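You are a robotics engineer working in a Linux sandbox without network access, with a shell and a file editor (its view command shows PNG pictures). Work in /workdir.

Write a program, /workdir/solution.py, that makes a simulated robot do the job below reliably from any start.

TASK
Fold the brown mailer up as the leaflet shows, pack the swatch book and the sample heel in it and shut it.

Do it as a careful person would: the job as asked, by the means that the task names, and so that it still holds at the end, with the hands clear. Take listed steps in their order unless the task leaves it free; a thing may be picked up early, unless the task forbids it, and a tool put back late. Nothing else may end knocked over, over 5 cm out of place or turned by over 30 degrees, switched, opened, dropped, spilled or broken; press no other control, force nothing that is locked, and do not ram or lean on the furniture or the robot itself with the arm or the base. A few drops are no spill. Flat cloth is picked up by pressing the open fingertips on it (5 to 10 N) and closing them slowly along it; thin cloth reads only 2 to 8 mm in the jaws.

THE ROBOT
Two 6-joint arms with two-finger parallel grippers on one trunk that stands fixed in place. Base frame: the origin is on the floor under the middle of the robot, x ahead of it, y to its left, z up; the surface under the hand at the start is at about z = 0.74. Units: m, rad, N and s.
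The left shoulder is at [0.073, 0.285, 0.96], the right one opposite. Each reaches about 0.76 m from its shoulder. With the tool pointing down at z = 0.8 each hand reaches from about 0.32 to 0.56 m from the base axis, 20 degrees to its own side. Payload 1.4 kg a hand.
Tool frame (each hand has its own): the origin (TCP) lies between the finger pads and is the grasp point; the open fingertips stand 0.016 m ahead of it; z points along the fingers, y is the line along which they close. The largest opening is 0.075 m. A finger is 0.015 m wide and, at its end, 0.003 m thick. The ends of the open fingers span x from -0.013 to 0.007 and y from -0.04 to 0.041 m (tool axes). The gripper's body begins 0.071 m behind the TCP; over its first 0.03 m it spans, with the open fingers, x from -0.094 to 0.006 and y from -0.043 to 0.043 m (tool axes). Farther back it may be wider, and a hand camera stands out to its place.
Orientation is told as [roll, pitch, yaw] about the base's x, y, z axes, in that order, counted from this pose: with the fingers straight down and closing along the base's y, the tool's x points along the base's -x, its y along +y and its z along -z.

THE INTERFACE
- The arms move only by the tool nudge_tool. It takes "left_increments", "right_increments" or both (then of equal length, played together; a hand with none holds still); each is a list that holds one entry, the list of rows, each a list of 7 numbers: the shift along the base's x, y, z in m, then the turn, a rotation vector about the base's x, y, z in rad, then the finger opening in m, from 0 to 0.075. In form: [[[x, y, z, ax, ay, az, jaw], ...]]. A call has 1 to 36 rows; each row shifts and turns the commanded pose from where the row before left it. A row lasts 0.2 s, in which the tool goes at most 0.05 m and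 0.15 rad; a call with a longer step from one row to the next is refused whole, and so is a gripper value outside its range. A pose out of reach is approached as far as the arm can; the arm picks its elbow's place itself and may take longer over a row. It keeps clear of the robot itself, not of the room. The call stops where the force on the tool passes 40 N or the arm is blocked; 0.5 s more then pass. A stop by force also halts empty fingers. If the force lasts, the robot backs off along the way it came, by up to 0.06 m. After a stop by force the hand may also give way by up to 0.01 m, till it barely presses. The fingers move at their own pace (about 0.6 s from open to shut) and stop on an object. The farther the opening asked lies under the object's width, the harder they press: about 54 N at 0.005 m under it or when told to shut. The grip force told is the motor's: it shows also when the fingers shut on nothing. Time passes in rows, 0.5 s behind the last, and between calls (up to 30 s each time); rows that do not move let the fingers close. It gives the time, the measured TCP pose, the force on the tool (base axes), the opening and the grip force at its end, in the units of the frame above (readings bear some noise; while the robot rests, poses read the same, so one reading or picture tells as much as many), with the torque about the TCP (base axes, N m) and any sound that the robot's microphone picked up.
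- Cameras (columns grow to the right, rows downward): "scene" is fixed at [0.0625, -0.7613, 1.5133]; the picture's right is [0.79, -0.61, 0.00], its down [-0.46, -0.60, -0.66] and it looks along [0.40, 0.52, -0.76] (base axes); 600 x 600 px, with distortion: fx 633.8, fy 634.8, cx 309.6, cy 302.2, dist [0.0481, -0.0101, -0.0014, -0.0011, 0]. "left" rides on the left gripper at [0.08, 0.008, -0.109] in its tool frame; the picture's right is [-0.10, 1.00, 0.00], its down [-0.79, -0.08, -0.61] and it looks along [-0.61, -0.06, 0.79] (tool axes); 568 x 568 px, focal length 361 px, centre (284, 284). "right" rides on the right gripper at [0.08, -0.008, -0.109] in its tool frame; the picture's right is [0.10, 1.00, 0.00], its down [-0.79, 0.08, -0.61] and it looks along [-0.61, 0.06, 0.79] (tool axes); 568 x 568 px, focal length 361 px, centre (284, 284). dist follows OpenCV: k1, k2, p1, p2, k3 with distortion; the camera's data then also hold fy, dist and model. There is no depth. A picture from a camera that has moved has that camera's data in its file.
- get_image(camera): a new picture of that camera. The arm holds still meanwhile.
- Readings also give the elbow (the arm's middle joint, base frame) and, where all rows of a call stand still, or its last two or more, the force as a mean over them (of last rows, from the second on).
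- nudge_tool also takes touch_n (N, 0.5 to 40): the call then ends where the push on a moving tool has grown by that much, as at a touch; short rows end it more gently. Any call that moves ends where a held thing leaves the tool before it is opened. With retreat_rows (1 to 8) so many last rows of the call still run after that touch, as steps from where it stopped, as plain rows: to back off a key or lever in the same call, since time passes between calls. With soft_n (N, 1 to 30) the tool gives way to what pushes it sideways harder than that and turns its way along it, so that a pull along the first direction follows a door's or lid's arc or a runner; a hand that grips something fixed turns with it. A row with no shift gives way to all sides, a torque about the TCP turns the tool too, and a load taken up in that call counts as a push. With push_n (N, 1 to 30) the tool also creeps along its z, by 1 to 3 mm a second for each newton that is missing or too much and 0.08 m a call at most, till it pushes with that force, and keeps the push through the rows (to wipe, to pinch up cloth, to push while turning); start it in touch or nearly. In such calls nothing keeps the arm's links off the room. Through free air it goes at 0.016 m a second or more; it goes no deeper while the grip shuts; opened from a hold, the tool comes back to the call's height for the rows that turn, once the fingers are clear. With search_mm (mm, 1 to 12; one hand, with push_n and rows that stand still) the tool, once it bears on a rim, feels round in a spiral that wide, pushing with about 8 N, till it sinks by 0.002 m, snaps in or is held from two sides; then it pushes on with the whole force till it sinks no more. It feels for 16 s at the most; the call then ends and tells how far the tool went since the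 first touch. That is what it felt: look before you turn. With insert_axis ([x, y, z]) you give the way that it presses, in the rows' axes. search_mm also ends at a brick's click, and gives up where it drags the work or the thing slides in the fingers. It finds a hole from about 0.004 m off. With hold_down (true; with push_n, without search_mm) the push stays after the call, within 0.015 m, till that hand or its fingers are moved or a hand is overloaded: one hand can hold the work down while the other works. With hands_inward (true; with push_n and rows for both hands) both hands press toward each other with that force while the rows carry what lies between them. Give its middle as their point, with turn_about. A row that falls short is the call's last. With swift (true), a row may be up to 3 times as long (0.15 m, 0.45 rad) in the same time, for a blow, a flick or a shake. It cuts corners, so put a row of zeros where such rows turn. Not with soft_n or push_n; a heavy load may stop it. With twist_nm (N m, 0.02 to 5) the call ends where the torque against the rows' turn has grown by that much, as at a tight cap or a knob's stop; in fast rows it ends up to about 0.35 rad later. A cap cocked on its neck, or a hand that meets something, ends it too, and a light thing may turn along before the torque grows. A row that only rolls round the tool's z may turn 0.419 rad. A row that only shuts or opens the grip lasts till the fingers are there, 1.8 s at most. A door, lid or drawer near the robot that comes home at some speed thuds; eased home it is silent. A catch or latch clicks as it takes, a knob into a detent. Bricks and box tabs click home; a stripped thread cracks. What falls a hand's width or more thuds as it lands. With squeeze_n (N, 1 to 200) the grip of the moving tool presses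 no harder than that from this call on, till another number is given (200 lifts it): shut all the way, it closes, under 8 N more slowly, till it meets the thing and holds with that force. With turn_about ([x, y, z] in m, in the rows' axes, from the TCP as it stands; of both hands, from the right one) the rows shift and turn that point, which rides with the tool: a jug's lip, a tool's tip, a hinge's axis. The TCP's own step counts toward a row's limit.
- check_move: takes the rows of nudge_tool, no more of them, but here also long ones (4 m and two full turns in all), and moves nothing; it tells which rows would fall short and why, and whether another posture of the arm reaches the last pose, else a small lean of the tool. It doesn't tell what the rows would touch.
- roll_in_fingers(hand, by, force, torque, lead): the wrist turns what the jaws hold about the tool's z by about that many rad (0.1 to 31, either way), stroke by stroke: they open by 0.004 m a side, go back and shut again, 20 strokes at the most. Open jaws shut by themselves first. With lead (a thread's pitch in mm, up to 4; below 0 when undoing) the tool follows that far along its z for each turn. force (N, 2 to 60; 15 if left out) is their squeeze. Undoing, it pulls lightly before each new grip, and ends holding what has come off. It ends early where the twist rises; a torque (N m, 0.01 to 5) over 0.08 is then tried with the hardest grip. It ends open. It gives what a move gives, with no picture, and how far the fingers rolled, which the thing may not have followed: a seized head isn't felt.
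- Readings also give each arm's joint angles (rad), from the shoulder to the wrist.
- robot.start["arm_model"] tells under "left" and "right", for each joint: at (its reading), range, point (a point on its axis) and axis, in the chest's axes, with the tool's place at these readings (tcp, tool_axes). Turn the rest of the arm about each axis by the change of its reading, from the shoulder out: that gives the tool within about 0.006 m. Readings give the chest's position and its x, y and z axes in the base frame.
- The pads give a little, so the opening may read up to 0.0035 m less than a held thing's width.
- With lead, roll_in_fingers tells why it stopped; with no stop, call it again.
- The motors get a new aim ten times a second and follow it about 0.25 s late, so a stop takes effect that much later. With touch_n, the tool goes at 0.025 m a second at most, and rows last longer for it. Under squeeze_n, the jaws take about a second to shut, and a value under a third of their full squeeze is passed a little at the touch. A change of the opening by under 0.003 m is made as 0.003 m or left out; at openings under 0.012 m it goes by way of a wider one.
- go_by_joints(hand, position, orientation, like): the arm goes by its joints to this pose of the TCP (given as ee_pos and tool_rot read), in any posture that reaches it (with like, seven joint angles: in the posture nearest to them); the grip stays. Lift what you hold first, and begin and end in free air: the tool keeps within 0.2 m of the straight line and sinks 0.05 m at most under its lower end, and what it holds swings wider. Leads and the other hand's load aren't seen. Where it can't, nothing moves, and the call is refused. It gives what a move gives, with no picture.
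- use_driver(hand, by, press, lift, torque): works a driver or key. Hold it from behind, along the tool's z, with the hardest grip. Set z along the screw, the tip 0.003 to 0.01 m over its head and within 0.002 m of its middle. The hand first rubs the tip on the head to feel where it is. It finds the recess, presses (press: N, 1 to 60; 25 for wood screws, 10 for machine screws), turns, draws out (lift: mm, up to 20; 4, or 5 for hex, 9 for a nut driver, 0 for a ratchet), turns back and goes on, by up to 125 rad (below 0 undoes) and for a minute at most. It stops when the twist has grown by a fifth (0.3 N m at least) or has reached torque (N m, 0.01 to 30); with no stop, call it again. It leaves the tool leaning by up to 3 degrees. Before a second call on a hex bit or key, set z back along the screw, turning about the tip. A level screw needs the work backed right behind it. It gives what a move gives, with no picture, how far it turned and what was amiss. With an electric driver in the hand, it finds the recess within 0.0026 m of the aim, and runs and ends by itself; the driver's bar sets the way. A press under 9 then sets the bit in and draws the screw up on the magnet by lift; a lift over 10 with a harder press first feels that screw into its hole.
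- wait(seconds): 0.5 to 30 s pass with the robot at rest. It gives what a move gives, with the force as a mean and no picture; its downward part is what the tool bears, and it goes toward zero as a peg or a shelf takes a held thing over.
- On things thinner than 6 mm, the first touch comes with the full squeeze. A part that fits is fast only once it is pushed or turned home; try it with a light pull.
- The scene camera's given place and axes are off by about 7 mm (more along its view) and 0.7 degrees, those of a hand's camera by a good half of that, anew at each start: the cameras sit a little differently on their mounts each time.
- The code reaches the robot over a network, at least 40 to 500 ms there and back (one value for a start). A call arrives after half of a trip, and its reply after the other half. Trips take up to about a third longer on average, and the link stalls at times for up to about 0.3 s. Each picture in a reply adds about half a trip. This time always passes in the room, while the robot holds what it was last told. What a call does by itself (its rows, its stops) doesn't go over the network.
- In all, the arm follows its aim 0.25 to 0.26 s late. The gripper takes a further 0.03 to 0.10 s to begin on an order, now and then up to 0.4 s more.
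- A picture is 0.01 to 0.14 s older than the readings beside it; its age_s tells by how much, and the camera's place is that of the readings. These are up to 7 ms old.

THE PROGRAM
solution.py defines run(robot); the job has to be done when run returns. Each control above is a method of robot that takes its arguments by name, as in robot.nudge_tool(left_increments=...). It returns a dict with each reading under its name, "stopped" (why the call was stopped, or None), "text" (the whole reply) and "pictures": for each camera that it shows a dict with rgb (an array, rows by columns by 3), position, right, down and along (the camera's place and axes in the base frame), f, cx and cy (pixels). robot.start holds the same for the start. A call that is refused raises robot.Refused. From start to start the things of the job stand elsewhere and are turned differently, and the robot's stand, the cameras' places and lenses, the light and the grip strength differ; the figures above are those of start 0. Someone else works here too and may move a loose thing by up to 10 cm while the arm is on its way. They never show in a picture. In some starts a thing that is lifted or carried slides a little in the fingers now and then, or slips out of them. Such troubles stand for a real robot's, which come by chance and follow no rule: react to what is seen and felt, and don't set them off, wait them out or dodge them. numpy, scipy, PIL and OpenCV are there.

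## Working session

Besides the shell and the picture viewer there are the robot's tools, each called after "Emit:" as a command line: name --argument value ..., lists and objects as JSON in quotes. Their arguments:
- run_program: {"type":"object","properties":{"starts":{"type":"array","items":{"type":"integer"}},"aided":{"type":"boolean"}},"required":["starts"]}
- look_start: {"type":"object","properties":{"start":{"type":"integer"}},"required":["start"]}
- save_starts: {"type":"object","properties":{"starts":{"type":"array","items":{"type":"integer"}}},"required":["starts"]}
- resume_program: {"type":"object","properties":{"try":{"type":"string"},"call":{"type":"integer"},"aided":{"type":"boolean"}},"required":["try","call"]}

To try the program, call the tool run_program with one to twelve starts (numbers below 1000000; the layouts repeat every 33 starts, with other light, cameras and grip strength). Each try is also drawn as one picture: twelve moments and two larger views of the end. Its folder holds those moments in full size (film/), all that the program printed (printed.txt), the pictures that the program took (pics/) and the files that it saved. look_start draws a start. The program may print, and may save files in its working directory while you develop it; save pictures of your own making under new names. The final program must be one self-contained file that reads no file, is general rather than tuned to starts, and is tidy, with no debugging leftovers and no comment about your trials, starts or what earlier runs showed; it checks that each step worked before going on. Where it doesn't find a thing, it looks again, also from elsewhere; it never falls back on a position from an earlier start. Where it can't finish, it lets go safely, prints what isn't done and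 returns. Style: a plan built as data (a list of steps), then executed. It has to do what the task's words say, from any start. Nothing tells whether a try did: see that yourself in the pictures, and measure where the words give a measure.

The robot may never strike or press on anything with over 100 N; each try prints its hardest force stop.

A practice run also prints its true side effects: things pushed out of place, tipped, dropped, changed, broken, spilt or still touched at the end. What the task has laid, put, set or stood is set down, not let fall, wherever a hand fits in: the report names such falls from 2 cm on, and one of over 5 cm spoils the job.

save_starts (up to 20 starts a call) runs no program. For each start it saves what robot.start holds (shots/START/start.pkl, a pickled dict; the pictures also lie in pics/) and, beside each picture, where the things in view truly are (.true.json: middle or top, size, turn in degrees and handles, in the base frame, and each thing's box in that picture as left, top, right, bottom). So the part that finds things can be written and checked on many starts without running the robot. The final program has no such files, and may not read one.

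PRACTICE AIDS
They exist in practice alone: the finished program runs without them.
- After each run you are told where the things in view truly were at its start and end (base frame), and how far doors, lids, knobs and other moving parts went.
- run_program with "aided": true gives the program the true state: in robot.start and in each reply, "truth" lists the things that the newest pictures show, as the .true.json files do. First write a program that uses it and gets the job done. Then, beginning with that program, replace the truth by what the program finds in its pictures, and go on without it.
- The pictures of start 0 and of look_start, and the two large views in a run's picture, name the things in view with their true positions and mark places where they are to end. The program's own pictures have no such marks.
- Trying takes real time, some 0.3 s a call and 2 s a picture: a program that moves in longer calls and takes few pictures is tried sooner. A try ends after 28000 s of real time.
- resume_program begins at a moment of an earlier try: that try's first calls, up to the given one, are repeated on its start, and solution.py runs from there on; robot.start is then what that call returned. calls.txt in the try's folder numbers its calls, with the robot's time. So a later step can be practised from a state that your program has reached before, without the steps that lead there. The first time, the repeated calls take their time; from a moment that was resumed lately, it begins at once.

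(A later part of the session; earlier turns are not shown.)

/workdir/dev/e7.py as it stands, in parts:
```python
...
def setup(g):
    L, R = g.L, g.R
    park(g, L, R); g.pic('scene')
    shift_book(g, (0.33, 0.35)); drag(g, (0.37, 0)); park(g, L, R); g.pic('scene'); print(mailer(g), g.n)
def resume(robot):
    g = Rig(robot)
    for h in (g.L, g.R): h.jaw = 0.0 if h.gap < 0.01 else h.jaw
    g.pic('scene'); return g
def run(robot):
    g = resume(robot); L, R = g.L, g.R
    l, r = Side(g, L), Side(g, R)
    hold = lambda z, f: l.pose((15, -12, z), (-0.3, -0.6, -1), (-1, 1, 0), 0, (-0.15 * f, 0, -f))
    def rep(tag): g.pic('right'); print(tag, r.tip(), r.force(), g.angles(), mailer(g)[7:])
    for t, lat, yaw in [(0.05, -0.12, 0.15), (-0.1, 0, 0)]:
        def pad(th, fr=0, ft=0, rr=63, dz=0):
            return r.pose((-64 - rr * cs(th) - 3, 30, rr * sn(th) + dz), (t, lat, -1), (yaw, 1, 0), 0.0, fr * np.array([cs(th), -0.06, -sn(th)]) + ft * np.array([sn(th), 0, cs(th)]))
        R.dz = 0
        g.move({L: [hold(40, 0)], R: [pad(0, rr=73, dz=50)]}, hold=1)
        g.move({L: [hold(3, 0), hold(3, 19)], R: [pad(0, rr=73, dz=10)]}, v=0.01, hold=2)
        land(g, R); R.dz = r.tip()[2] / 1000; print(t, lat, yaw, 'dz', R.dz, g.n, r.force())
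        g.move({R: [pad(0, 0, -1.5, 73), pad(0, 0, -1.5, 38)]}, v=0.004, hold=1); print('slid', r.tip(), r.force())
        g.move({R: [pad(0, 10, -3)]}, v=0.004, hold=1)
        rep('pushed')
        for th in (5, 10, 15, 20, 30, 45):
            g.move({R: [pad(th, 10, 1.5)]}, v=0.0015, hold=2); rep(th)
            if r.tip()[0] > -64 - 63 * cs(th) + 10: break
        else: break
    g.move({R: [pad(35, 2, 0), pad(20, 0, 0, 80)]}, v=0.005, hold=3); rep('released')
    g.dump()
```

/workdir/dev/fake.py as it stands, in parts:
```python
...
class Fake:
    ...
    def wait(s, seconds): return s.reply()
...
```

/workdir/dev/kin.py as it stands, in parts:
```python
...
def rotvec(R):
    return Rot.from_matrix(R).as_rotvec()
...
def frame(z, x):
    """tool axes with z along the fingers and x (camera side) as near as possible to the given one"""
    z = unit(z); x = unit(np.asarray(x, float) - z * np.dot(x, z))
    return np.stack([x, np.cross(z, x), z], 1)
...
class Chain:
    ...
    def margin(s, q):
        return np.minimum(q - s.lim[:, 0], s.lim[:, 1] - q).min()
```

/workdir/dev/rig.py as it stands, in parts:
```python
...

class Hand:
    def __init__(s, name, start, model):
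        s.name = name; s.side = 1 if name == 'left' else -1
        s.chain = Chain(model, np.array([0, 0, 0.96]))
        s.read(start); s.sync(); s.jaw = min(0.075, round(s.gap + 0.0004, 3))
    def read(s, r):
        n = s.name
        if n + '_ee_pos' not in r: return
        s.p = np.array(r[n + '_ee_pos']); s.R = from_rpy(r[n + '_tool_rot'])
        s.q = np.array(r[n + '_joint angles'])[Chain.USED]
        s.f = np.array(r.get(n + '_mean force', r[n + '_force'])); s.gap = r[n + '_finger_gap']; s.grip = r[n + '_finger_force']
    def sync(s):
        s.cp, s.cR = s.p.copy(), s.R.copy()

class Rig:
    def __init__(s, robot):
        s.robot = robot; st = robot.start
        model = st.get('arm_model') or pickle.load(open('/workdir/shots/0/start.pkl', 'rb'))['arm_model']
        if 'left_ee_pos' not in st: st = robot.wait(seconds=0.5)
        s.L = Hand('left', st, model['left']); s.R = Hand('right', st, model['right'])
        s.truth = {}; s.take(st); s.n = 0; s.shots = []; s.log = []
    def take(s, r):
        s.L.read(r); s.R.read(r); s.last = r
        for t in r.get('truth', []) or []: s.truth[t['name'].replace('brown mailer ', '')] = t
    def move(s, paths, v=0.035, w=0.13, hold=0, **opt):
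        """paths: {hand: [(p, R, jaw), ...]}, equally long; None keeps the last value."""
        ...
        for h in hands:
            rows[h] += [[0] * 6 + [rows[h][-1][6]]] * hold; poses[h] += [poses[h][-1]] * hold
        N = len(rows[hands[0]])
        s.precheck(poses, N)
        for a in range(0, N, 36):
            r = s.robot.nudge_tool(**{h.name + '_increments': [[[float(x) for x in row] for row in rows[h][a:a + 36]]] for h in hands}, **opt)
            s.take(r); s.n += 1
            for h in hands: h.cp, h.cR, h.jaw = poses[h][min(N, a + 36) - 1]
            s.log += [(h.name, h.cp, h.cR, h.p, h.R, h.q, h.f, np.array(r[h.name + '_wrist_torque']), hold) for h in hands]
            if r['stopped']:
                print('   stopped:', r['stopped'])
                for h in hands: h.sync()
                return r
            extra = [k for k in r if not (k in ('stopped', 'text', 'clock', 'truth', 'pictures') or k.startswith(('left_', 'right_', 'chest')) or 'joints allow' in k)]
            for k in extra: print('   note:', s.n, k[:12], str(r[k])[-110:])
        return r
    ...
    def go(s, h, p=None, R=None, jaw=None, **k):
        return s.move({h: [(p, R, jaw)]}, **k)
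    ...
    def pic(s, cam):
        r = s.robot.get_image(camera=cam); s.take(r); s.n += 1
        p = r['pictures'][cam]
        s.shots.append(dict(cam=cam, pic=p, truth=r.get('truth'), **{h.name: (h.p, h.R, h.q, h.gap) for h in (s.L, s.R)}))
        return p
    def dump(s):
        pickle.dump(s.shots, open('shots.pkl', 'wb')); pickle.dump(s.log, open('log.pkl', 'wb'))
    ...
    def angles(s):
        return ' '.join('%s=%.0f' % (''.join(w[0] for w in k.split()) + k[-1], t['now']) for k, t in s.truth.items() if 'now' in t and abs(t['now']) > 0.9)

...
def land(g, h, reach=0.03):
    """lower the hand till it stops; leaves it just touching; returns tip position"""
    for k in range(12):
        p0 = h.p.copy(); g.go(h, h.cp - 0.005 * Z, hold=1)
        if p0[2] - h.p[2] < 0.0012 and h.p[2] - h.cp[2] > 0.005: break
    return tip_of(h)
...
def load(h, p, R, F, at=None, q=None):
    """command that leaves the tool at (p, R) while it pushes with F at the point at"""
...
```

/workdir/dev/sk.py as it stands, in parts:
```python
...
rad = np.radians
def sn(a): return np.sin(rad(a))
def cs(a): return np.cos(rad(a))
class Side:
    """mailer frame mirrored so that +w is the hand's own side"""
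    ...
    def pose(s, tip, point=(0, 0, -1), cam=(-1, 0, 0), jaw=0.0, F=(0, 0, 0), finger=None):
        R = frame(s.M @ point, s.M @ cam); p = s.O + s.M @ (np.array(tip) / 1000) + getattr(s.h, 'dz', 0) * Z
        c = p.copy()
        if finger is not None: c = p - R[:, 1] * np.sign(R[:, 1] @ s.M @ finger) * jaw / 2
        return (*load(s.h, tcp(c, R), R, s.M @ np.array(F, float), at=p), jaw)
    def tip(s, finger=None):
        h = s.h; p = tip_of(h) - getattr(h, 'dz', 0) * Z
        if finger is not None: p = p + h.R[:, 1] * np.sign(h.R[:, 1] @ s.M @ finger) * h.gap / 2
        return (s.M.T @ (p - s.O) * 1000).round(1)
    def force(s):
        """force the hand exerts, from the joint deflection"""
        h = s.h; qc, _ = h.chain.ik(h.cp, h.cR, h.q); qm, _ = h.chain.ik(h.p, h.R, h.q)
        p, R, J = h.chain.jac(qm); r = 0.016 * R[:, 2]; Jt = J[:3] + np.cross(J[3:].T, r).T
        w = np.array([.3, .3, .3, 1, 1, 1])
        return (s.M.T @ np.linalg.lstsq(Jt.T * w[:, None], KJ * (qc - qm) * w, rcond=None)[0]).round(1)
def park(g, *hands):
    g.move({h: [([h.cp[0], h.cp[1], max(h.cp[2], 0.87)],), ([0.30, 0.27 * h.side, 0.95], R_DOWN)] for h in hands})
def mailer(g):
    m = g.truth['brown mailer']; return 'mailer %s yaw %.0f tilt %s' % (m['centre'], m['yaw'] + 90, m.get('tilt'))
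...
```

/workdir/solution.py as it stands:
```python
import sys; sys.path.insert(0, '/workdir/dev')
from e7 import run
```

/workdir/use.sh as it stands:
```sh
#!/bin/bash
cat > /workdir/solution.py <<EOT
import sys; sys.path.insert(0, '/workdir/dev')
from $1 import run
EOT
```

View /workdir/pics/m.png

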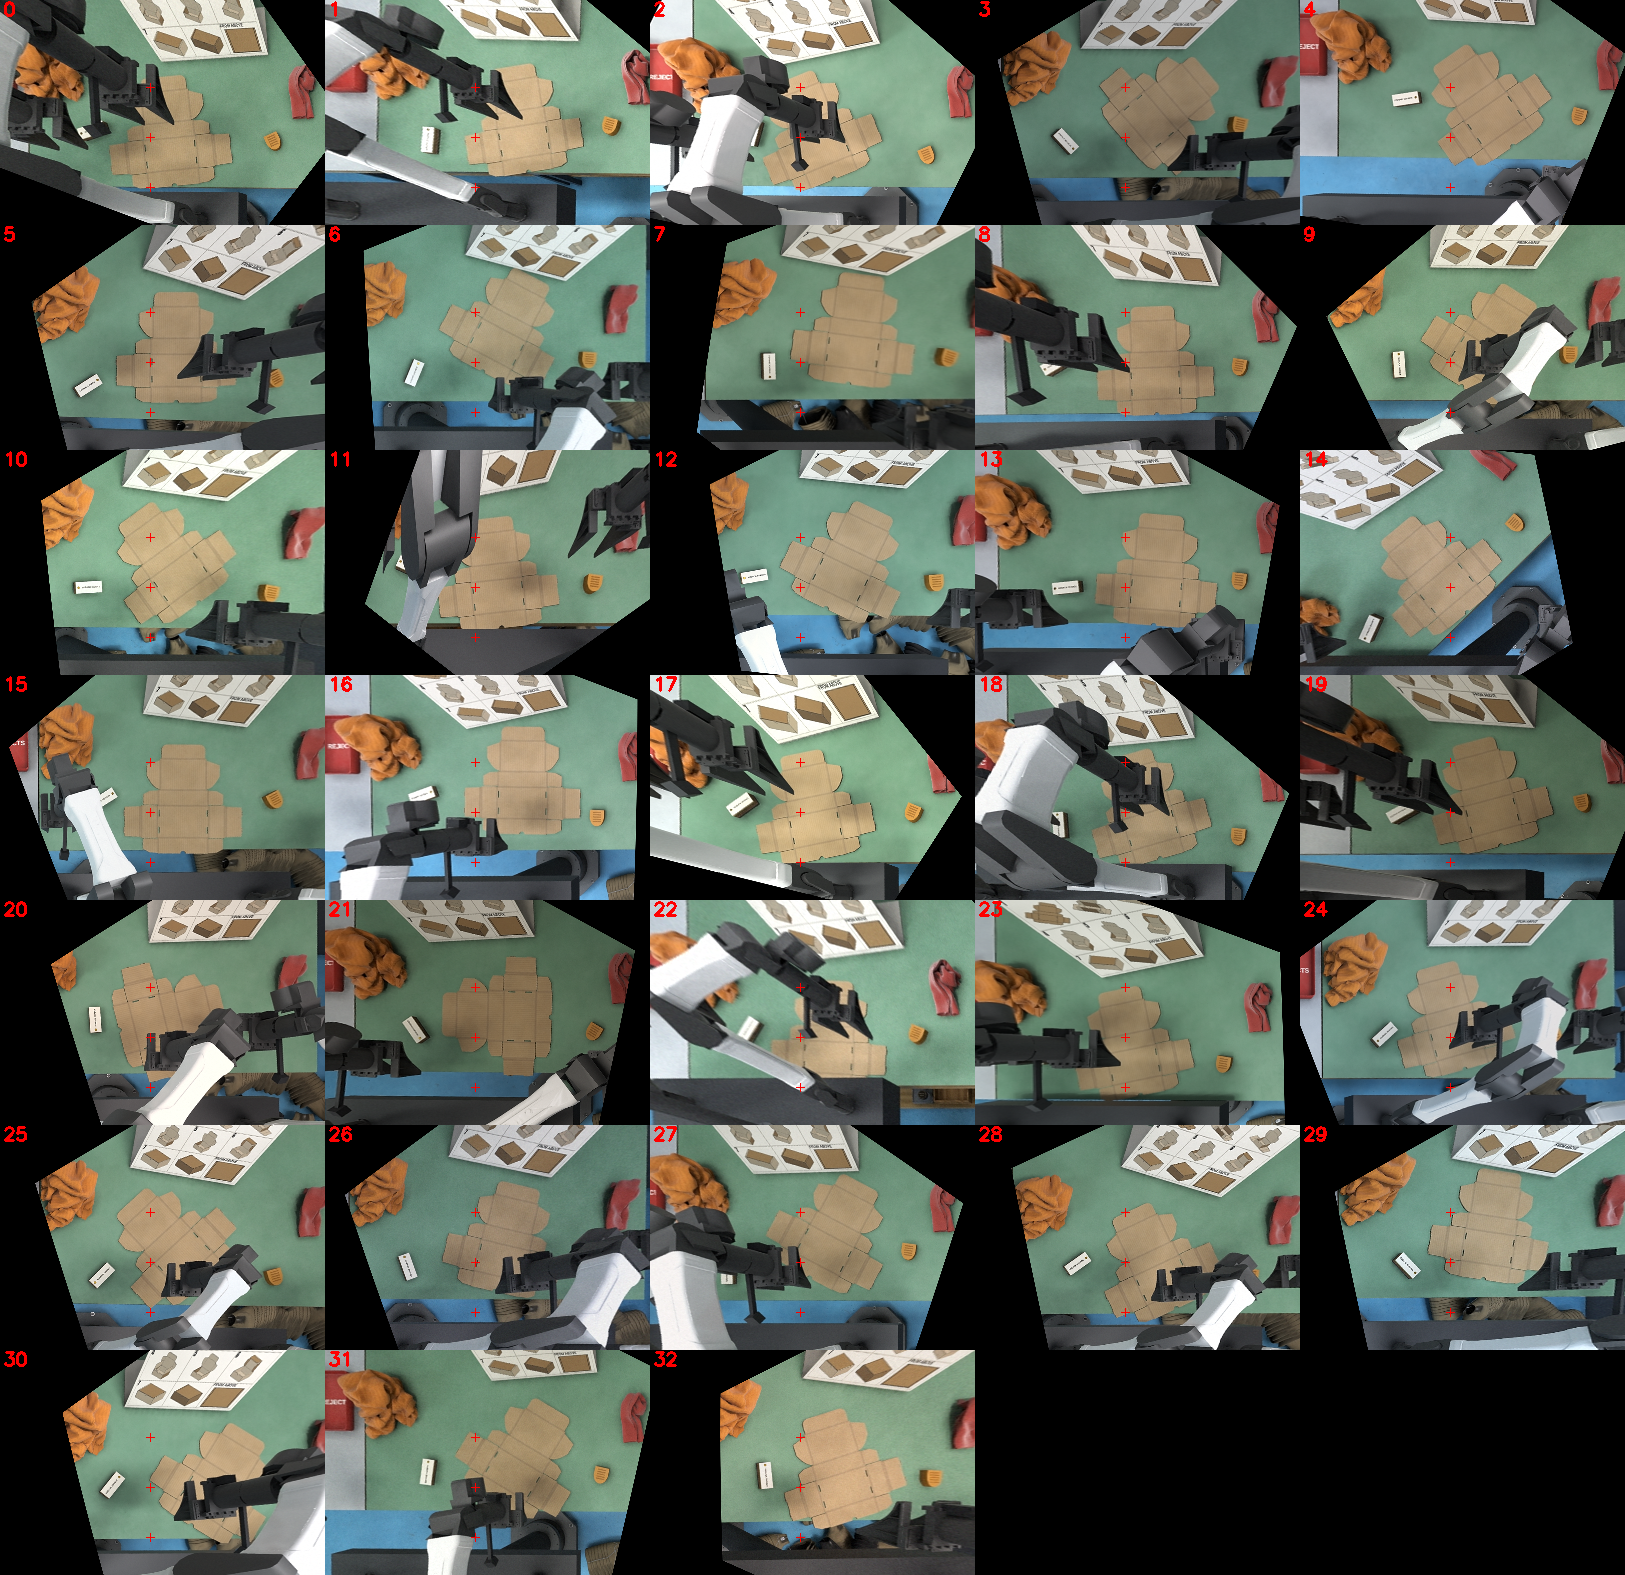

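```bash
cd /workdir/dev; python3 - <<'EOF'
s=open('e7.py').read()
s=s.replace("rr=73","rr=83").replace("pad(0, 0, -1.5, 73)","pad(0, 0, -2, 83)").replace("pad(0, 0, -1.5, 38)","pad(0, 0, -2, 38)").replace("land(g, R); R.dz","land(g, R); g.pic('right'); R.dz")
open('e7.py','w').write(s)
EOF
```

```text
(no output)
```

Emit:
resume_program --try "021_start5" --call 15 --aided true

```text
start 5: the program ran to its end; ended at 88 s after 38 calls; force stops 0; side effects: mailer is still touched; picture: runs/024_start5/film.png
truly, at the start (base frame, m): brown mailer middle [0.395, -0.087, 0.741], turned -88.0 degrees; swatch book middle [0.324, 0.266, 0.748], turned 124.0 degrees; brown mailer inside top [0.399, -0.087, 0.743], turned -88.0 degrees; sample heel middle [0.369, -0.461, 0.748], turned 30.0 degrees; brown mailer left front ear middle [0.297, 0.039, 0.741], turned to -0.0 degrees (shut 90.0, open 0.0); brown mailer left wall top middle [0.39, 0.083, 0.741], turned to 0.0 degrees (shut 90.0, open 0.0); brown mailer left outer wall middle [0.391, 0.048, 0.741], turned to 0.0 degrees (shut 90.0, open 0.0); brown mailer left inner wall middle [0.389, 0.117, 0.741], turned to 0.0 degrees (shut 90.0, open 0.0); brown mailer right front ear middle [0.305, -0.218, 0.741], turned to -0.0 degrees (shut 90.0, open 0.0); brown mailer left back ear middle [0.485, 0.045, 0.741], turned to 0.0 degrees (shut 90.0, open 0.0); brown mailer right outer wall middle [0.4, -0.222, 0.741], turned to 0.0 degrees (shut 90.0, open 0.0); brown mailer right wall top middle [0.401, -0.257, 0.741], turned to 0.0 degrees (shut 90.0, open 0.0); brown mailer right inner wall middle [0.402, -0.291, 0.741], turned to 0.0 degrees (shut 90.0, open 0.0); brown mailer front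 wall middle [0.3, -0.09, 0.741], turned to 0.0 degrees (shut 90.0, open 0.0); brown mailer right back ear middle [0.494, -0.212, 0.741], turned to 0.0 degrees (shut 90.0, open 0.0); brown mailer back wall middle [0.491, -0.084, 0.741], turned to -0.0 degrees (shut 90.0, open 0.0)
truly, at the end (base frame, m): brown mailer middle [0.377, -0.015, 0.741], turned -89.0 degrees; swatch book middle [0.335, 0.349, 0.748], turned 178.0 degrees; brown mailer inside top [0.381, -0.015, 0.743], turned -89.0 degrees; brown mailer front wall middle [0.282, -0.017, 0.745], turned to 5.5 degrees (shut 90.0, open 0.0); brown mailer back wall middle [0.473, -0.014, 0.741], turned to 0.0 degrees (shut 90.0, open 0.0); brown mailer right front ear middle [0.285, -0.145, 0.744], turned to 0.0 degrees (shut 90.0, open 0.0); brown mailer left outer wall middle [0.375, 0.12, 0.742], turned to 0.0 degrees (shut 90.0, open 0.0); brown mailer right outer wall middle [0.379, -0.15, 0.742], turned to 0.0 degrees (shut 90.0, open 0.0); brown mailer left back ear middle [0.469, 0.115, 0.742], turned to 0.0 degrees (shut 90.0, open 0.0); brown mailer right back ear middle [0.474, -0.142, 0.742], turned to 0.0 degrees (shut 90.0, open 0.0); brown mailer lid middle [0.567, -0.012, 0.741], turned to -0.0 degrees (shut 90.0, open 0.0); brown mailer left wall top middle [0.374, 0.155, 0.742], turned to 0.1 degrees (shut 90.0, open 0.0); brown mailer left front ear middle [0.281, 0.112, 0.744], turned to 0.0 degrees (shut 90.0, open 0.0); brown mailer right wall top middle [0.38, -0.185, 0.742], turned to -0.0 degrees (shut 90.0, open 0.0); brown mailer left inner wall middle [0.374, 0.189, 0.742], turned to 0.0 degrees (shut 90.0, open 0.0); brown mailer left lid wing middle [0.566, 0.103, 0.742], turned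 to 0.0 degrees (shut 90.0, open 0.0)
truly, parts that move: brown mailer left front ear turns from 90 (shut) to 0 (open) degrees: -0 at the start, -0 to -0 on the way, 0 at the end; brown mailer left wall top turns from 90 (shut) to 0 (open) degrees: 0 at the start, 0 to 0.1 on the way, 0.1 at the end; brown mailer left outer wall turns from 90 (shut) to 0 (open) degrees: 0 at the start, 0 to 0.1 on the way, 0 at the end; brown mailer left inner wall turns from 90 (shut) to 0 (open) degrees: 0 at the start, 0 to 0 on the way, 0 at the end; brown mailer right front ear turns from 90 (shut) to 0 (open) degrees: -0 at the start, -0 to -0 on the way, 0 at the end; brown mailer left back ear turns from 90 (shut) to 0 (open) degrees: 0 at the start, 0 to 0 on the way, 0 at the end; brown mailer right outer wall turns from 90 (shut) to 0 (open) degrees: 0 at the start, 0 to 0 on the way, 0 at the end; brown mailer right wall top turns from 90 (shut) to 0 (open) degrees: 0 at the start, 0 to 0 on the way, -0 at the end
0.05 -0.12 0.15 dz 0.0035 7 [ 1.  -0.8 -7.2]
slid [-136.2   33.9   -0.2] [ 5.7  1.  -5.4]
pushed [-133.8   34.3    0.6] [10.9 -0.8 -4.4]  [0.376, -0.017, 0.741] yaw 0 tilt 0
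5 [-133.    34.4    2.8] [10.4 -0.6  2.2] fwl=1 [0.376, -0.017, 0.741] yaw 0 tilt 0
10 [-78.7  12.9  25.3] [0.8 0.  1.5] fwl=1 [0.379, -0.017, 0.741] yaw 1 tilt 0
-0.1 0 0 dz 0.0008 21 [-0.2 -0.1 -6.7]
slid [-134.4   33.8   -0. ] [ 4.8  1.  -2. ]
   !! call 23 clear -0.002 trunk 0.067 {}
pushed [-132.3   33.8    0.3] [10.5 -0.7 -3.3]  [0.377, -0.015, 0.741] yaw 1 tilt 0
   !! call 25 clear -0.002 trunk 0.080 {}
5 [-131.6   33.5    3.3] [10.5 -0.7  1.9] fwl=3 [0.377, -0.015, 0.741] yaw 1 tilt 0
   !! call 27 clear 0.002 trunk 0.081 {}
10 [-131.1   33.6    6.9] [10.5 -0.8  2. ] fwl=6 [0.377, -0.015, 0.741] yaw 1 tilt 0
   !! call 29 clear -0.001 trunk 0.082 {}
15 [-130.5   33.7   10.5] [10.3 -0.7  2.3] fwl=9 [0.377, -0.015, 0.741] yaw 1 tilt 0
   !! call 31 clear -0.004 trunk 0.082 {}
20 [-129.8   33.8   13.5] [10.2 -0.7  2.9] fwl=12 [0.377, -0.015, 0.741] yaw 1 tilt 0
   !! call 33 clear -0.009 trunk 0.083 {}
30 [-127.6   34.1   19.9] [10.  -0.7  3. ] fwl=18 [0.377, -0.015, 0.741] yaw 1 tilt 0
   !! call 35 clear -0.019 trunk 0.086 {}
45 [-127.6   34.1   19.9] [ 9.7 -0.3  8.3] fwl=18 [0.377, -0.015, 0.741] yaw 1 tilt 0
   !! call 37 clear -0.016 trunk 0.029 {}
released [-140.5   26.6   21.8] [-0.8  0.6  4.2] fwl=6 [0.377, -0.015, 0.741] yaw 1 tilt 0
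```

```bash
cd /workdir
tail -1 runs/024_start5/calls.txt; cd dev; cat > e8.py <<'EOF'
from e7 import *
def run(robot):
    g = resume(robot); L, R = g.L, g.R
    l, r = Side(g, L), Side(g, R); R.dz = 0.002
    hold = lambda u, v, z, f: l.pose((u, v, z), (-0.3, -0.6, -1), (-1, 1, 0), 0, (-0.15 * f, 0, -f))
    def rep(tag):
        g.pic('right'); t = r.tip(); f = r.force(); print(tag, t, f, R.f.round(1), 'M %.2f' % ((f[0] * t[2] - (f[2] - 1) * (t[0] + 64)) / 1000), g.angles(), mailer(g)[7:])
    def pad(th, fr=0, ft=0, rr=63, over=6, t=0.1):
        return r.pose((-64 - rr * cs(th) - 5, 45, rr * sn(th) - over), (t, -0.1, -1), (0, 1, 0), 0.0, fr * np.array([1, 0, 0]) + ft * np.array([0, 0, 1]))
    g.move({L: [hold(15, -12, 3, 0), hold(15, -12, 20, 0), hold(30, -25, 20, 0), hold(30, -25, 3, 0), hold(30, -25, 3, 18)], R: [pad(6, rr=75), pad(6, rr=75, over=8)]}, v=0.015, hold=2)
    g.move({R: [pad(6, 3, -1), pad(6, 7, -1)]}, v=0.004, hold=1); rep(6)
    for th in (20, 30, 45, 60):
        g.move({R: [pad(th, 7 if th < 40 else 5, 1)]}, v=0.003, hold=2); rep(th)
    g.move({R: [pad(45, 0, 0), pad(25, 0, 0, 80, 20)]}, v=0.006, hold=2); rep('rel')
    g.move({L: [hold(30, -25, 3, 0), hold(30, -25, 20, 0), hold(55, 10, 20, 0), hold(55, 10, 3, 0), hold(55, 10, 3, 16)]}, v=0.015, hold=1)
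    for th, t in ((45, 0.1), (70, 0.1), (90, 0.1), (110, 0.1), (130, 0), (150, 0), (170, 0)):
        g.move({R: [pad(th, 0, 0, 63, 15, t) if th < 80 else r.pose((-64 - 50 * cs(th) - 5 * sn(th), 45, 50 * sn(th) - 5 * cs(th)), (t, -0.3, -1), (0, 1, 0), 0, 2 * np.array([sn(th), 0, cs(th)]))]}, v=0.008, hold=2); rep(th)
    g.move({R: [r.pose((-40, 45, 70), (0, -0.3, -1), (0, 1, 0)), r.pose((-100, 45, 90), (0, -0.3, -1), (0, 1, 0))]}, v=0.01, hold=3); rep('rel')
EOF
python3 fake.py e8 5 0.377 -0.015 1 | grep '!!' | head -12; cd ..; ./use.sh e8
```

```text
53 88.1 s get_image
```

Emit:
resume_program --try "024_start5" --call 53 --aided true

```text
start 5: the program ran to its end; ended at 131 s after 31 calls; force stops 0; side effects: mailer is still touched; picture: runs/025_start5/film.png
truly, at the start (base frame, m): brown mailer middle [0.395, -0.087, 0.741], turned -88.0 degrees; swatch book middle [0.324, 0.266, 0.748], turned 124.0 degrees; brown mailer inside top [0.399, -0.087, 0.743], turned -88.0 degrees; sample heel middle [0.369, -0.461, 0.748], turned 30.0 degrees; brown mailer left front ear middle [0.297, 0.039, 0.741], turned to -0.0 degrees (shut 90.0, open 0.0); brown mailer left wall top middle [0.39, 0.083, 0.741], turned to 0.0 degrees (shut 90.0, open 0.0); brown mailer left outer wall middle [0.391, 0.048, 0.741], turned to 0.0 degrees (shut 90.0, open 0.0); brown mailer left inner wall middle [0.389, 0.117, 0.741], turned to 0.0 degrees (shut 90.0, open 0.0); brown mailer right front ear middle [0.305, -0.218, 0.741], turned to -0.0 degrees (shut 90.0, open 0.0); brown mailer left back ear middle [0.485, 0.045, 0.741], turned to 0.0 degrees (shut 90.0, open 0.0); brown mailer right outer wall middle [0.4, -0.222, 0.741], turned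 to 0.0 degrees (shut 90.0, open 0.0); brown mailer right wall top middle [0.401, -0.257, 0.741], turned to 0.0 degrees (shut 90.0, open 0.0); brown mailer right inner wall middle [0.402, -0.291, 0.741], turned to 0.0 degrees (shut 90.0, open 0.0); brown mailer front wall middle [0.3, -0.09, 0.741], turned to 0.0 degrees (shut 90.0, open 0.0); brown mailer right back ear middle [0.494, -0.212, 0.741], turned to 0.0 degrees (shut 90.0, open 0.0); brown mailer back wall middle [0.491, -0.084, 0.741], turned to -0.0 degrees (shut 90.0, open 0.0)
truly, at the end (base frame, m): brown mailer middle [0.386, -0.002, 0.741], turned -86.0 degrees; swatch book middle [0.335, 0.349, 0.748], turned 178.0 degrees; brown mailer inside top [0.39, -0.002, 0.743], turned -86.0 degrees; brown mailer back wall middle [0.482, 0.005, 0.742], turned to 0.0 degrees (shut 90.0, open 0.0); brown mailer front wall middle [0.291, -0.009, 0.744], turned to 4.6 degrees (shut 90.0, open 0.0); brown mailer right front ear middle [0.302, -0.137, 0.744], turned to 0.0 degrees (shut 90.0, open 0.0); brown mailer left outer wall middle [0.376, 0.132, 0.742], turned to 0.1 degrees (shut 90.0, open 0.0); brown mailer left back ear middle [0.471, 0.133, 0.742], turned to 0.1 degrees (shut 90.0, open 0.0); brown mailer right outer wall middle [0.396, -0.137, 0.742], turned to 0.2 degrees (shut 90.0, open 0.0); brown mailer right back ear middle [0.49, -0.124, 0.742], turned to 0.1 degrees (shut 90.0, open 0.0); brown mailer lid middle [0.575, 0.012, 0.742], turned to -0.0 degrees (shut 90.0, open 0.0); brown mailer left wall top middle [0.374, 0.167, 0.742], turned to 0.1 degrees (shut 90.0, open 0.0); brown mailer left front ear middle [0.283, 0.119, 0.744], turned to 0.1 degrees (shut 90.0, open 0.0); brown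 mailer right inner wall middle [0.401, -0.206, 0.742], turned to -0.0 degrees (shut 90.0, open 0.0); brown mailer left lid wing middle [0.568, 0.127, 0.742], turned to 0.0 degrees (shut 90.0, open 0.0); brown mailer left inner wall middle [0.371, 0.201, 0.742], turned to 0.0 degrees (shut 90.0, open 0.0)
truly, parts that move: brown mailer left front ear turns from 90 (shut) to 0 (open) degrees: -0 at the start, -0 to 0.1 on the way, 0.1 at the end; brown mailer left wall top turns from 90 (shut) to 0 (open) degrees: 0 at the start, 0 to 0.1 on the way, 0.1 at the end; brown mailer left outer wall turns from 90 (shut) to 0 (open) degrees: 0 at the start, 0 to 0.1 on the way, 0.1 at the end; brown mailer left inner wall turns from 90 (shut) to 0 (open) degrees: 0 at the start, 0 to 0 on the way, 0 at the end; brown mailer right front ear turns from 90 (shut) to 0 (open) degrees: -0 at the start, -0 to -0 on the way, 0 at the end; brown mailer left back ear turns from 90 (shut) to 0 (open) degrees: 0 at the start, 0 to 0.1 on the way, 0.1 at the end; brown mailer right outer wall turns from 90 (shut) to 0 (open) degrees: 0 at the start, 0 to 0.2 on the way, 0.2 at the end; brown mailer right wall top turns from 90 (shut) to 0 (open) degrees: 0 at the start, 0 to 0 on the way, -0 at the end
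6 [-134.4   46.5    1.8] [ 7.6 -0.2 -2.6] [-7.2 -0.8  1.8] M -0.24 fwl=5 [0.377, -0.015, 0.741] yaw 1 tilt 0
20 [-132.9   46.7   11.4] [7.1 0.1 3.7] [-5.6 -1.2 -1.2] M 0.27 fwl=13 [0.377, -0.015, 0.741] yaw 1 tilt 0
   note: 7 right hand o row 2 (row 2: the arm would meet the other arm; short by 0.003 m and 0.0 rad)
30 [-132.9   46.7   11.4] [ 6.1  0.9 11.7] [-5.7 -0.1 -1.5] M 0.81 fwl=13 [0.377, -0.015, 0.741] yaw 1 tilt 0
45 [-132.9   46.7   11.4] [ 3.5  1.9 21.3] [-6.  -1.1 -0.9] M 1.44 fwl=13 [0.377, -0.015, 0.741] yaw 1 tilt 0
   note: 11 right hand o row 6 (row 6: the arm would meet the other arm; short by 0.003 m and 0.0 rad)
60 [-132.9   46.7   11.4] [ 3.9  2.7 27.4] [-5.6 -0.5 -0.7] M 1.86 fwl=13 [0.377, -0.015, 0.741] yaw 1 tilt 0
   note: 13 right hand o row 14 (row 14: the arm would meet the robot's body; short by 0.005 m and 0.0 rad)
rel [-142.8   37.5    1.1] [-4.3  2.  12.5] [ 1.  -0.4 10.2] M 0.90 fwl=7 [0.377, -0.015, 0.741] yaw 1 tilt 0
45 [-134.8   40.6    4. ] [-1.5  3.4 20.1] [-1.9 -0.1  0.2] M 1.35 fwl=7 [0.379, -0.006, 0.741] yaw 1 tilt 0
70 [-131.7   42.2   13.6] [ 3.1  4.  20.3] [-5.1  0.3 -1.9] M 1.35 fwl=16 [0.379, -0.006, 0.741] yaw 1 tilt 0
90 [-128.5   44.2   15.3] [ 7.8  8.1 24.6] [-7.8  3.2 -0.3] M 1.64 fwl=15 [0.379, -0.006, 0.741] yaw 1 tilt 0
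110 [-116.4   48.5   14.3] [ 8.3  7.2 20.9] [-9.9 -0.4  0.7] M 1.16 fwl=11 [0.386, -0.002, 0.741] yaw 4 tilt 0
130 [-116.3   50.1    8.8] [12.3  6.8 18.7] [-12.    0.7   1.8] M 1.03 fwl=8 [0.386, -0.002, 0.741] yaw 4 tilt 0
150 [-116.7   50.6    0.7] [13.9  6.6 14.9] [-13.2   1.    5.8] M 0.74 fwl=1 [0.386, -0.002, 0.741] yaw 4 tilt 0
170 [-116.    59.5   -1.7] [13.6  3.6  4.7] [-11.   -0.9  15.7] M 0.17  [0.386, -0.002, 0.741] yaw 4 tilt 0
rel [-113.2   40.2   64.9] [-2.5  6.2 20.5] [ 1.   0.5 -0.5] M 0.80 fwl=5 [0.386, -0.002, 0.741] yaw 4 tilt 0
```

```bash
cd /workdir
cat > use.sh <<'EOF'
#!/bin/bash
# use.sh MODULE [TRY CALL]
cat > /workdir/solution.py <<EOT
import sys; sys.path.insert(0, '/workdir/dev')
import rig; rig.RESUME = ('$2', int('0$3'))
from $1 import run
EOT
EOF
cd dev; python3 - <<'EOF'
s=open('rig.py').read()
s=s.replace("class Hand:","RESUME = ('', 0)\nclass Hand:")
s=s.replace("""        if 'left_ee_pos' not in st: st = robot.wait(seconds=0.5)
""","""        extra = 'left_ee_pos' not in st
        if extra: st = robot.wait(seconds=0.5)
""")
s=s.replace("""s.shots = []; s.log = []
""","""s.shots = []; s.log = []; s.states = {}; s.mem = {}
        if RESUME[1]:
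            s.states = {k: v for k, v in pickle.load(open('/workdir/runs/%s/state.pkl' % RESUME[0], 'rb')).items() if k <= RESUME[1]}
            S = s.states[RESUME[1]]; s.n = RESUME[1] + extra; s.truth = dict(S['truth']); s.mem = dict(S['mem'])
            for h in (s.L, s.R): h.cp, h.cR, h.jaw, h.dz = S[h.name]
            s.take(st)
    def save(s):
        s.states[s.n] = dict(truth=dict(s.truth), mem=dict(s.mem), **{h.name: (h.cp, h.cR, h.jaw, getattr(h, 'dz', 0)) for h in (s.L, s.R)})
        pickle.dump(s.states, open('state.pkl', 'wb'))
""")
s=s.replace("            s.log += [","            s.save()\n            s.log += [")
s=s.replace("for h in hands: h.sync()\n","for h in hands: h.sync()\n                s.save()\n")
s=s.replace("        p = r['pictures'][cam]\n","        p = r['pictures'][cam]; s.save()\n")
open('rig.py','w').write(s)
s=open('e7.py').read()
a=s.index('def resume')
s=s[:a]+'''def run(robot):
    g = Rig(robot); L, R = g.L, g.R
    setup(g); print('setup', g.n)
    l, r = Side(g, L), Side(g, R)
    hold = lambda u, v, z, f: l.pose((u, v, z), (-0.35, -0.6, -1), (-1, 0.7, 0), 0, (-0.1 * f, 0, -f))
    def rep(tag):
        g.pic('right'); t = r.tip(); f = r.force(); print(tag, t, f, 'M %.2f' % ((f[0] * t[2] - (f[2] - 1) * (t[0] + 64)) / 1000), g.angles(), mailer(g)[7:], g.n)
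    def pad(th, h=0, up=0, rr=63, over=0, t=-0.08, lat=0):
        return r.pose((-64 - rr * cs(th) - 3, 35, rr * sn(th) - over), (t, lat, -1), (0, 1, 0), 0.0, (h, -0.1 * h, up))
    g.move({L: [hold(18, -10, 40, 0)], R: [pad(0, rr=83, over=-50)]}, hold=1)
    g.move({L: [hold(18, -10, 3, 0), hold(18, -10, 3, 18)], R: [pad(0, rr=83, over=-10)]}, v=0.01, hold=2)
    land(g, R); R.dz = r.tip()[2] / 1000
    g.move({R: [pad(0, 0, -2, 83), pad(0, 0, -2, 38)]}, v=0.004, hold=1); print('slid', R.dz, r.tip(), r.force())
    g.move({R: [pad(0, 9, -3)]}, v=0.004, hold=1)
    g.move({R: [pad(5, 9, 1), pad(12, 9, 2), pad(22, 9, 2)]}, v=0.002, hold=1); rep(22)
    g.move({R: [pad(32, 8, 1.5)]}, v=0.002, hold=1); rep(32)
    g.move({R: [pad(25, 3, -1), pad(10, 0, 0, 75, 8)]}, v=0.006, hold=2); rep('rel')
    g.move({R: [pad(10, 1, 0, 63, 8, 0.1, -0.2), pad(10, 7, 0, 63, 8, 0.1, -0.2), pad(30, 7, 1.5, 63, 8, 0.1, -0.2), pad(45, 5, 1.5, 63, 8, 0.1, -0.2)]}, v=0.004, hold=1); rep(45)
    g.move({R: [pad(60, 4, 1.5, 63, 8, 0.1, -0.3)]}, v=0.004, hold=1); rep(60)
    g.move({R: [pad(45, 0, 0, 63, 8, 0.1, -0.3), pad(25, 0, 0, 75, 20, 0.1, -0.3)]}, v=0.006, hold=2); rep('rel')
    g.move({L: [hold(18, -10, 3, 0), hold(18, -10, 20, 0), hold(55, 20, 20, 0), hold(55, 20, 3, 0), hold(55, 20, 3, 14)]}, v=0.015, hold=1)
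    for th, t in ((45, 0.1), (70, 0.1), (90, 0.1), (110, 0.1), (130, 0), (150, 0), (170, 0)):
        g.move({R: [pad(th, 2, 0, 63, 15, t, -0.3) if th < 80 else r.pose((-64 - 50 * cs(th) - 5 * sn(th), 45, 50 * sn(th) - 5 * cs(th)), (t, -0.3, -1), (0, 1, 0), 0, 3 * np.array([sn(th), 0, cs(th)]))]}, v=0.008, hold=2); rep(th)
    g.move({R: [r.pose((-40, 45, 70), (0, -0.3, -1), (0, 1, 0)), r.pose((-100, 45, 90), (0, -0.3, -1), (0, 1, 0))]}, v=0.01, hold=3); rep('rel')
'''
open('e7.py','w').write(s)
EOF
python3 fake.py e7 5 0.376 -0.017 0 | grep '!!' | head -12; cd ..; ./use.sh e7
```

```text
   !! call 25 clear 0.001 trunk 0.080 {}
   !! call 27 clear 0.004 trunk 0.029 {}
```

Emit:
run_program --starts '[5]' --aided true

```text
start 5: the program ran to its end; ended at 93 s after 51 calls; force stops 0; side effects: mailer is still touched; picture: runs/026_start5/film.png
truly, at the start (base frame, m): brown mailer middle [0.395, -0.087, 0.741], turned -88.0 degrees; swatch book middle [0.324, 0.266, 0.748], turned 124.0 degrees; brown mailer inside top [0.399, -0.087, 0.743], turned -88.0 degrees; sample heel middle [0.369, -0.461, 0.748], turned 30.0 degrees; brown mailer left front ear middle [0.297, 0.039, 0.741], turned to -0.0 degrees (shut 90.0, open 0.0); brown mailer left wall top middle [0.39, 0.083, 0.741], turned to 0.0 degrees (shut 90.0, open 0.0); brown mailer left outer wall middle [0.391, 0.048, 0.741], turned to 0.0 degrees (shut 90.0, open 0.0); brown mailer left inner wall middle [0.389, 0.117, 0.741], turned to 0.0 degrees (shut 90.0, open 0.0); brown mailer right front ear middle [0.305, -0.218, 0.741], turned to -0.0 degrees (shut 90.0, open 0.0); brown mailer left back ear middle [0.485, 0.045, 0.741], turned to 0.0 degrees (shut 90.0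, open 0.0); brown mailer right outer wall middle [0.4, -0.222, 0.741], turned to 0.0 degrees (shut 90.0, open 0.0); brown mailer right wall top middle [0.401, -0.257, 0.741], turned to 0.0 degrees (shut 90.0, open 0.0); brown mailer right inner wall middle [0.402, -0.291, 0.741], turned to 0.0 degrees (shut 90.0, open 0.0); brown mailer front wall middle [0.3, -0.09, 0.741], turned to 0.0 degrees (shut 90.0, open 0.0); brown mailer right back ear middle [0.494, -0.212, 0.741], turned to 0.0 degrees (shut 90.0, open 0.0); brown mailer back wall middle [0.491, -0.084, 0.741], turned to -0.0 degrees (shut 90.0, open 0.0)
truly, at the end (base frame, m): brown mailer middle [0.376, -0.017, 0.741], turned -90.0 degrees; swatch book middle [0.335, 0.349, 0.748], turned 179.0 degrees; brown mailer inside top [0.38, -0.017, 0.743], turned -90.0 degrees; brown mailer back wall middle [0.472, -0.017, 0.741], turned to 0.0 degrees (shut 90.0, open 0.0); brown mailer front wall middle [0.281, -0.017, 0.742], turned to 0.0 degrees (shut 90.0, open 0.0); brown mailer left back ear middle [0.47, 0.111, 0.742], turned to 0.0 degrees (shut 90.0, open 0.0); brown mailer right front ear middle [0.282, -0.146, 0.742], turned to 0.0 degrees (shut 90.0, open 0.0); brown mailer left outer wall middle [0.376, 0.118, 0.742], turned to 0.0 degrees (shut 90.0, open 0.0); brown mailer lid middle [0.565, -0.018, 0.741], turned to -0.0 degrees (shut 90.0, open 0.0); brown mailer right outer wall middle [0.376, -0.152, 0.742], turned to 0.0 degrees (shut 90.0, open 0.0); brown mailer left wall top middle [0.376, 0.153, 0.742], turned to 0.1 degrees (shut 90.0, open 0.0); brown mailer left lid wing middle [0.567, 0.098, 0.742], turned to 0.0 degrees (shut 90.0, open 0.0); brown mailer right back ear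 middle [0.47, -0.146, 0.742], turned to 0.0 degrees (shut 90.0, open 0.0); brown mailer left front ear middle [0.282, 0.111, 0.742], turned to 0.0 degrees (shut 90.0, open 0.0); brown mailer left inner wall middle [0.376, 0.187, 0.742], turned to 0.0 degrees (shut 90.0, open 0.0); brown mailer right inner wall middle [0.376, -0.222, 0.742], turned to -0.0 degrees (shut 90.0, open 0.0)
truly, parts that move: brown mailer left front ear turns from 90 (shut) to 0 (open) degrees: -0 at the start, -0 to -0 on the way, 0 at the end; brown mailer left wall top turns from 90 (shut) to 0 (open) degrees: 0 at the start, 0 to 0.1 on the way, 0.1 at the end; brown mailer left outer wall turns from 90 (shut) to 0 (open) degrees: 0 at the start, 0 to 0 on the way, 0 at the end; brown mailer left inner wall turns from 90 (shut) to 0 (open) degrees: 0 at the start, 0 to 0 on the way, 0 at the end; brown mailer right front ear turns from 90 (shut) to 0 (open) degrees: -0 at the start, -0 to -0 on the way, 0 at the end; brown mailer left back ear turns from 90 (shut) to 0 (open) degrees: 0 at the start, 0 to 0 on the way, 0 at the end; brown mailer right outer wall turns from 90 (shut) to 0 (open) degrees: 0 at the start, 0 to 0 on the way, 0 at the end; brown mailer right wall top turns from 90 (shut) to 0 (open) degrees: 0 at the start, 0 to 0 on the way, -0 at the end
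book gap 0.0436
mailer [0.376, -0.017, 0.742] yaw 0 tilt 0 15
setup 15
slid 0.0013 [-135.9   37.3   -0.6] [ 5.2  1.2 -2.1]
22 [-131.3   37.3   15.1] [ 9.7 -0.9  7.1] M 0.56 fwl=13 [0.376, -0.017, 0.741] yaw 0 tilt 0 24
   !! call 25 clear 0.001 trunk 0.080 {}
32 [-131.3   37.3   15.1] [ 9.  -0.7 12.6] M 0.92 fwl=13 [0.376, -0.017, 0.741] yaw 0 tilt 0 26
   !! call 27 clear 0.004 trunk 0.029 {}
rel [-127.9   26.     2.7] [-2.7  0.7  2.7] M 0.10  [0.376, -0.017, 0.741] yaw 0 tilt 0 28
45 [-82.4  16.1  35.3] [-4.2  3.3 12.4] M 0.06  [0.376, -0.017, 0.741] yaw 0 tilt 0 30
60 [-72.4  17.9  45.2] [-4.6  4.3 13.2] M -0.11  [0.376, -0.017, 0.741] yaw 0 tilt 0 32
rel [-130.3   28.3    8.5] [-2.8  2.2  7. ] M 0.37  [0.376, -0.017, 0.741] yaw 0 tilt 0 34
45 [-101.5   23.6   21.6] [-3.6  4.4 13.6] M 0.39  [0.376, -0.017, 0.742] yaw 0 tilt 0 37
70 [-78.7  26.5  34.5] [-3.7  3.9 12.9] M 0.05  [0.376, -0.017, 0.742] yaw 0 tilt 0 39
90 [-53.8  35.1  42.9] [-3.5  3.6 11.6] M -0.26  [0.376, -0.017, 0.742] yaw 0 tilt 0 41
110 [-38.4  37.1  39.3] [-3.5  3.4 10.8] M -0.39  [0.376, -0.017, 0.741] yaw 0 tilt 0 43
130 [-25.8  39.7  29.3] [-2.2  2.8  8.8] M -0.36  [0.376, -0.017, 0.741] yaw 0 tilt 0 45
150 [-20.4  42.1  13.4] [-1.9  2.6  8.9] M -0.37  [0.376, -0.017, 0.741] yaw 0 tilt 0 47
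170 [-21.4  43.8   5.9] [-0.1  1.2  1.7] M -0.03  [0.376, -0.017, 0.741] yaw 0 tilt 0 49
rel [-102.9   41.3   75.5] [-1.7  3.3 11.6] M 0.28  [0.376, -0.017, 0.741] yaw 0 tilt 0 51
```

```bash
cd /workdir/dev; cp coll.pkl coll_a.pkl; cat > e8.py <<'EOF'
from sk import *
import re
def run(robot):
    g = Rig(robot); L, R = g.L, g.R; rng = np.random.default_rng(2); out = []
    park(g, L, R); g.go(R, [0.3, -0.38, 1.0])
    def rand(h, p):
        for _ in range(200):
            s = h.side; z = np.array([rng.uniform(-0.5, 0.6), -s * rng.uniform(-0.1, 0.9), -1]); a = rng.uniform(rad(50), rad(250))
            Rr = frame(z, [np.cos(a), s * np.sin(a), 0]); ok = True; q = np.array([0.4, 0.5, 2, 0.5, 1.57, 0])
            for pp in p:
                q, e = h.chain.ik(pp, Rr, q); ok &= e < 1e-4 and h.chain.margin(q) > 0.03
            if ok: return Rr
    def sweep(s, e, Rr):
        jaw = float(rng.choice([0, 0, 0.075])); via = np.array([max(s[0], 0.32), -0.35, s[2]])
        rows = [[*(via - R.cp), *rotvec(Rr @ R.cR.T), jaw], [*(s - via), 0, 0, 0, jaw]] + [[*((e - s) / 30), 0, 0, 0, jaw]] * 30
        try: t = robot.check_move(right_increments=[[[float(x) for x in w] for w in rows]])['text']
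        except robot.Refused as x: t = 'refused ' + str(x)
        m = re.search(r'\(row (\d+): ([^;]*); short by ([\d.]+) m and ([\d.]+)', t)
        out.append(dict(pl=L.cp, Rl=L.cR, ql=L.q, jl=L.jaw, s=s, e=e, Rr=Rr, jr=jaw, m=m and m.groups(), t=t[:200]))
    g.go(L, [0.3, 0.38, 1.0])
    for k in range(110):
        s = np.array([0.36, rng.uniform(-0.3, 0.03), rng.uniform(0.72, 0.92)]); e = s - [0.26, 0, 0]; Rr = rand(R, [s, s - [0.14, 0, 0]])
        if Rr is not None: sweep(s, e, Rr)
    for i in range(36):
        pl = np.array([rng.uniform(0.33, 0.43), rng.uniform(-0.04, 0.1), 0.85]); Rl = rand(L, [pl])
        if Rl is None: continue
        r = g.move({L: [([0.33, 0.15, 0.9], R_DOWN), (pl, Rl, rng.choice([0, 0, 0.075]))]}, hold=3)
        if np.linalg.norm(L.p - L.cp) > 0.008 or any('reach' in k for k in r): L.sync(); continue
        for k in range(16):
            a = rng.uniform(rad(-175), rad(-60)); e = pl + rng.uniform(-0.03, 0.03, 3) + [0, 0, rng.uniform(-0.02, 0.1)]
            s = e + 0.22 * np.array([np.cos(a), np.sin(a), 0]); s[0] = np.clip(s[0], 0.25, 0.5); Rr = rand(R, [s, (s + e) / 2])
            if Rr is not None: sweep(s, e, Rr)
    pickle.dump(out, open('/workdir/dev/coll_b.pkl', 'wb'))
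    import collections; print(collections.Counter(o['m'][1] if o['m'] else o['t'][:40] for o in out))
EOF
cd ..; ./use.sh e8
```

```text
(no output)
```

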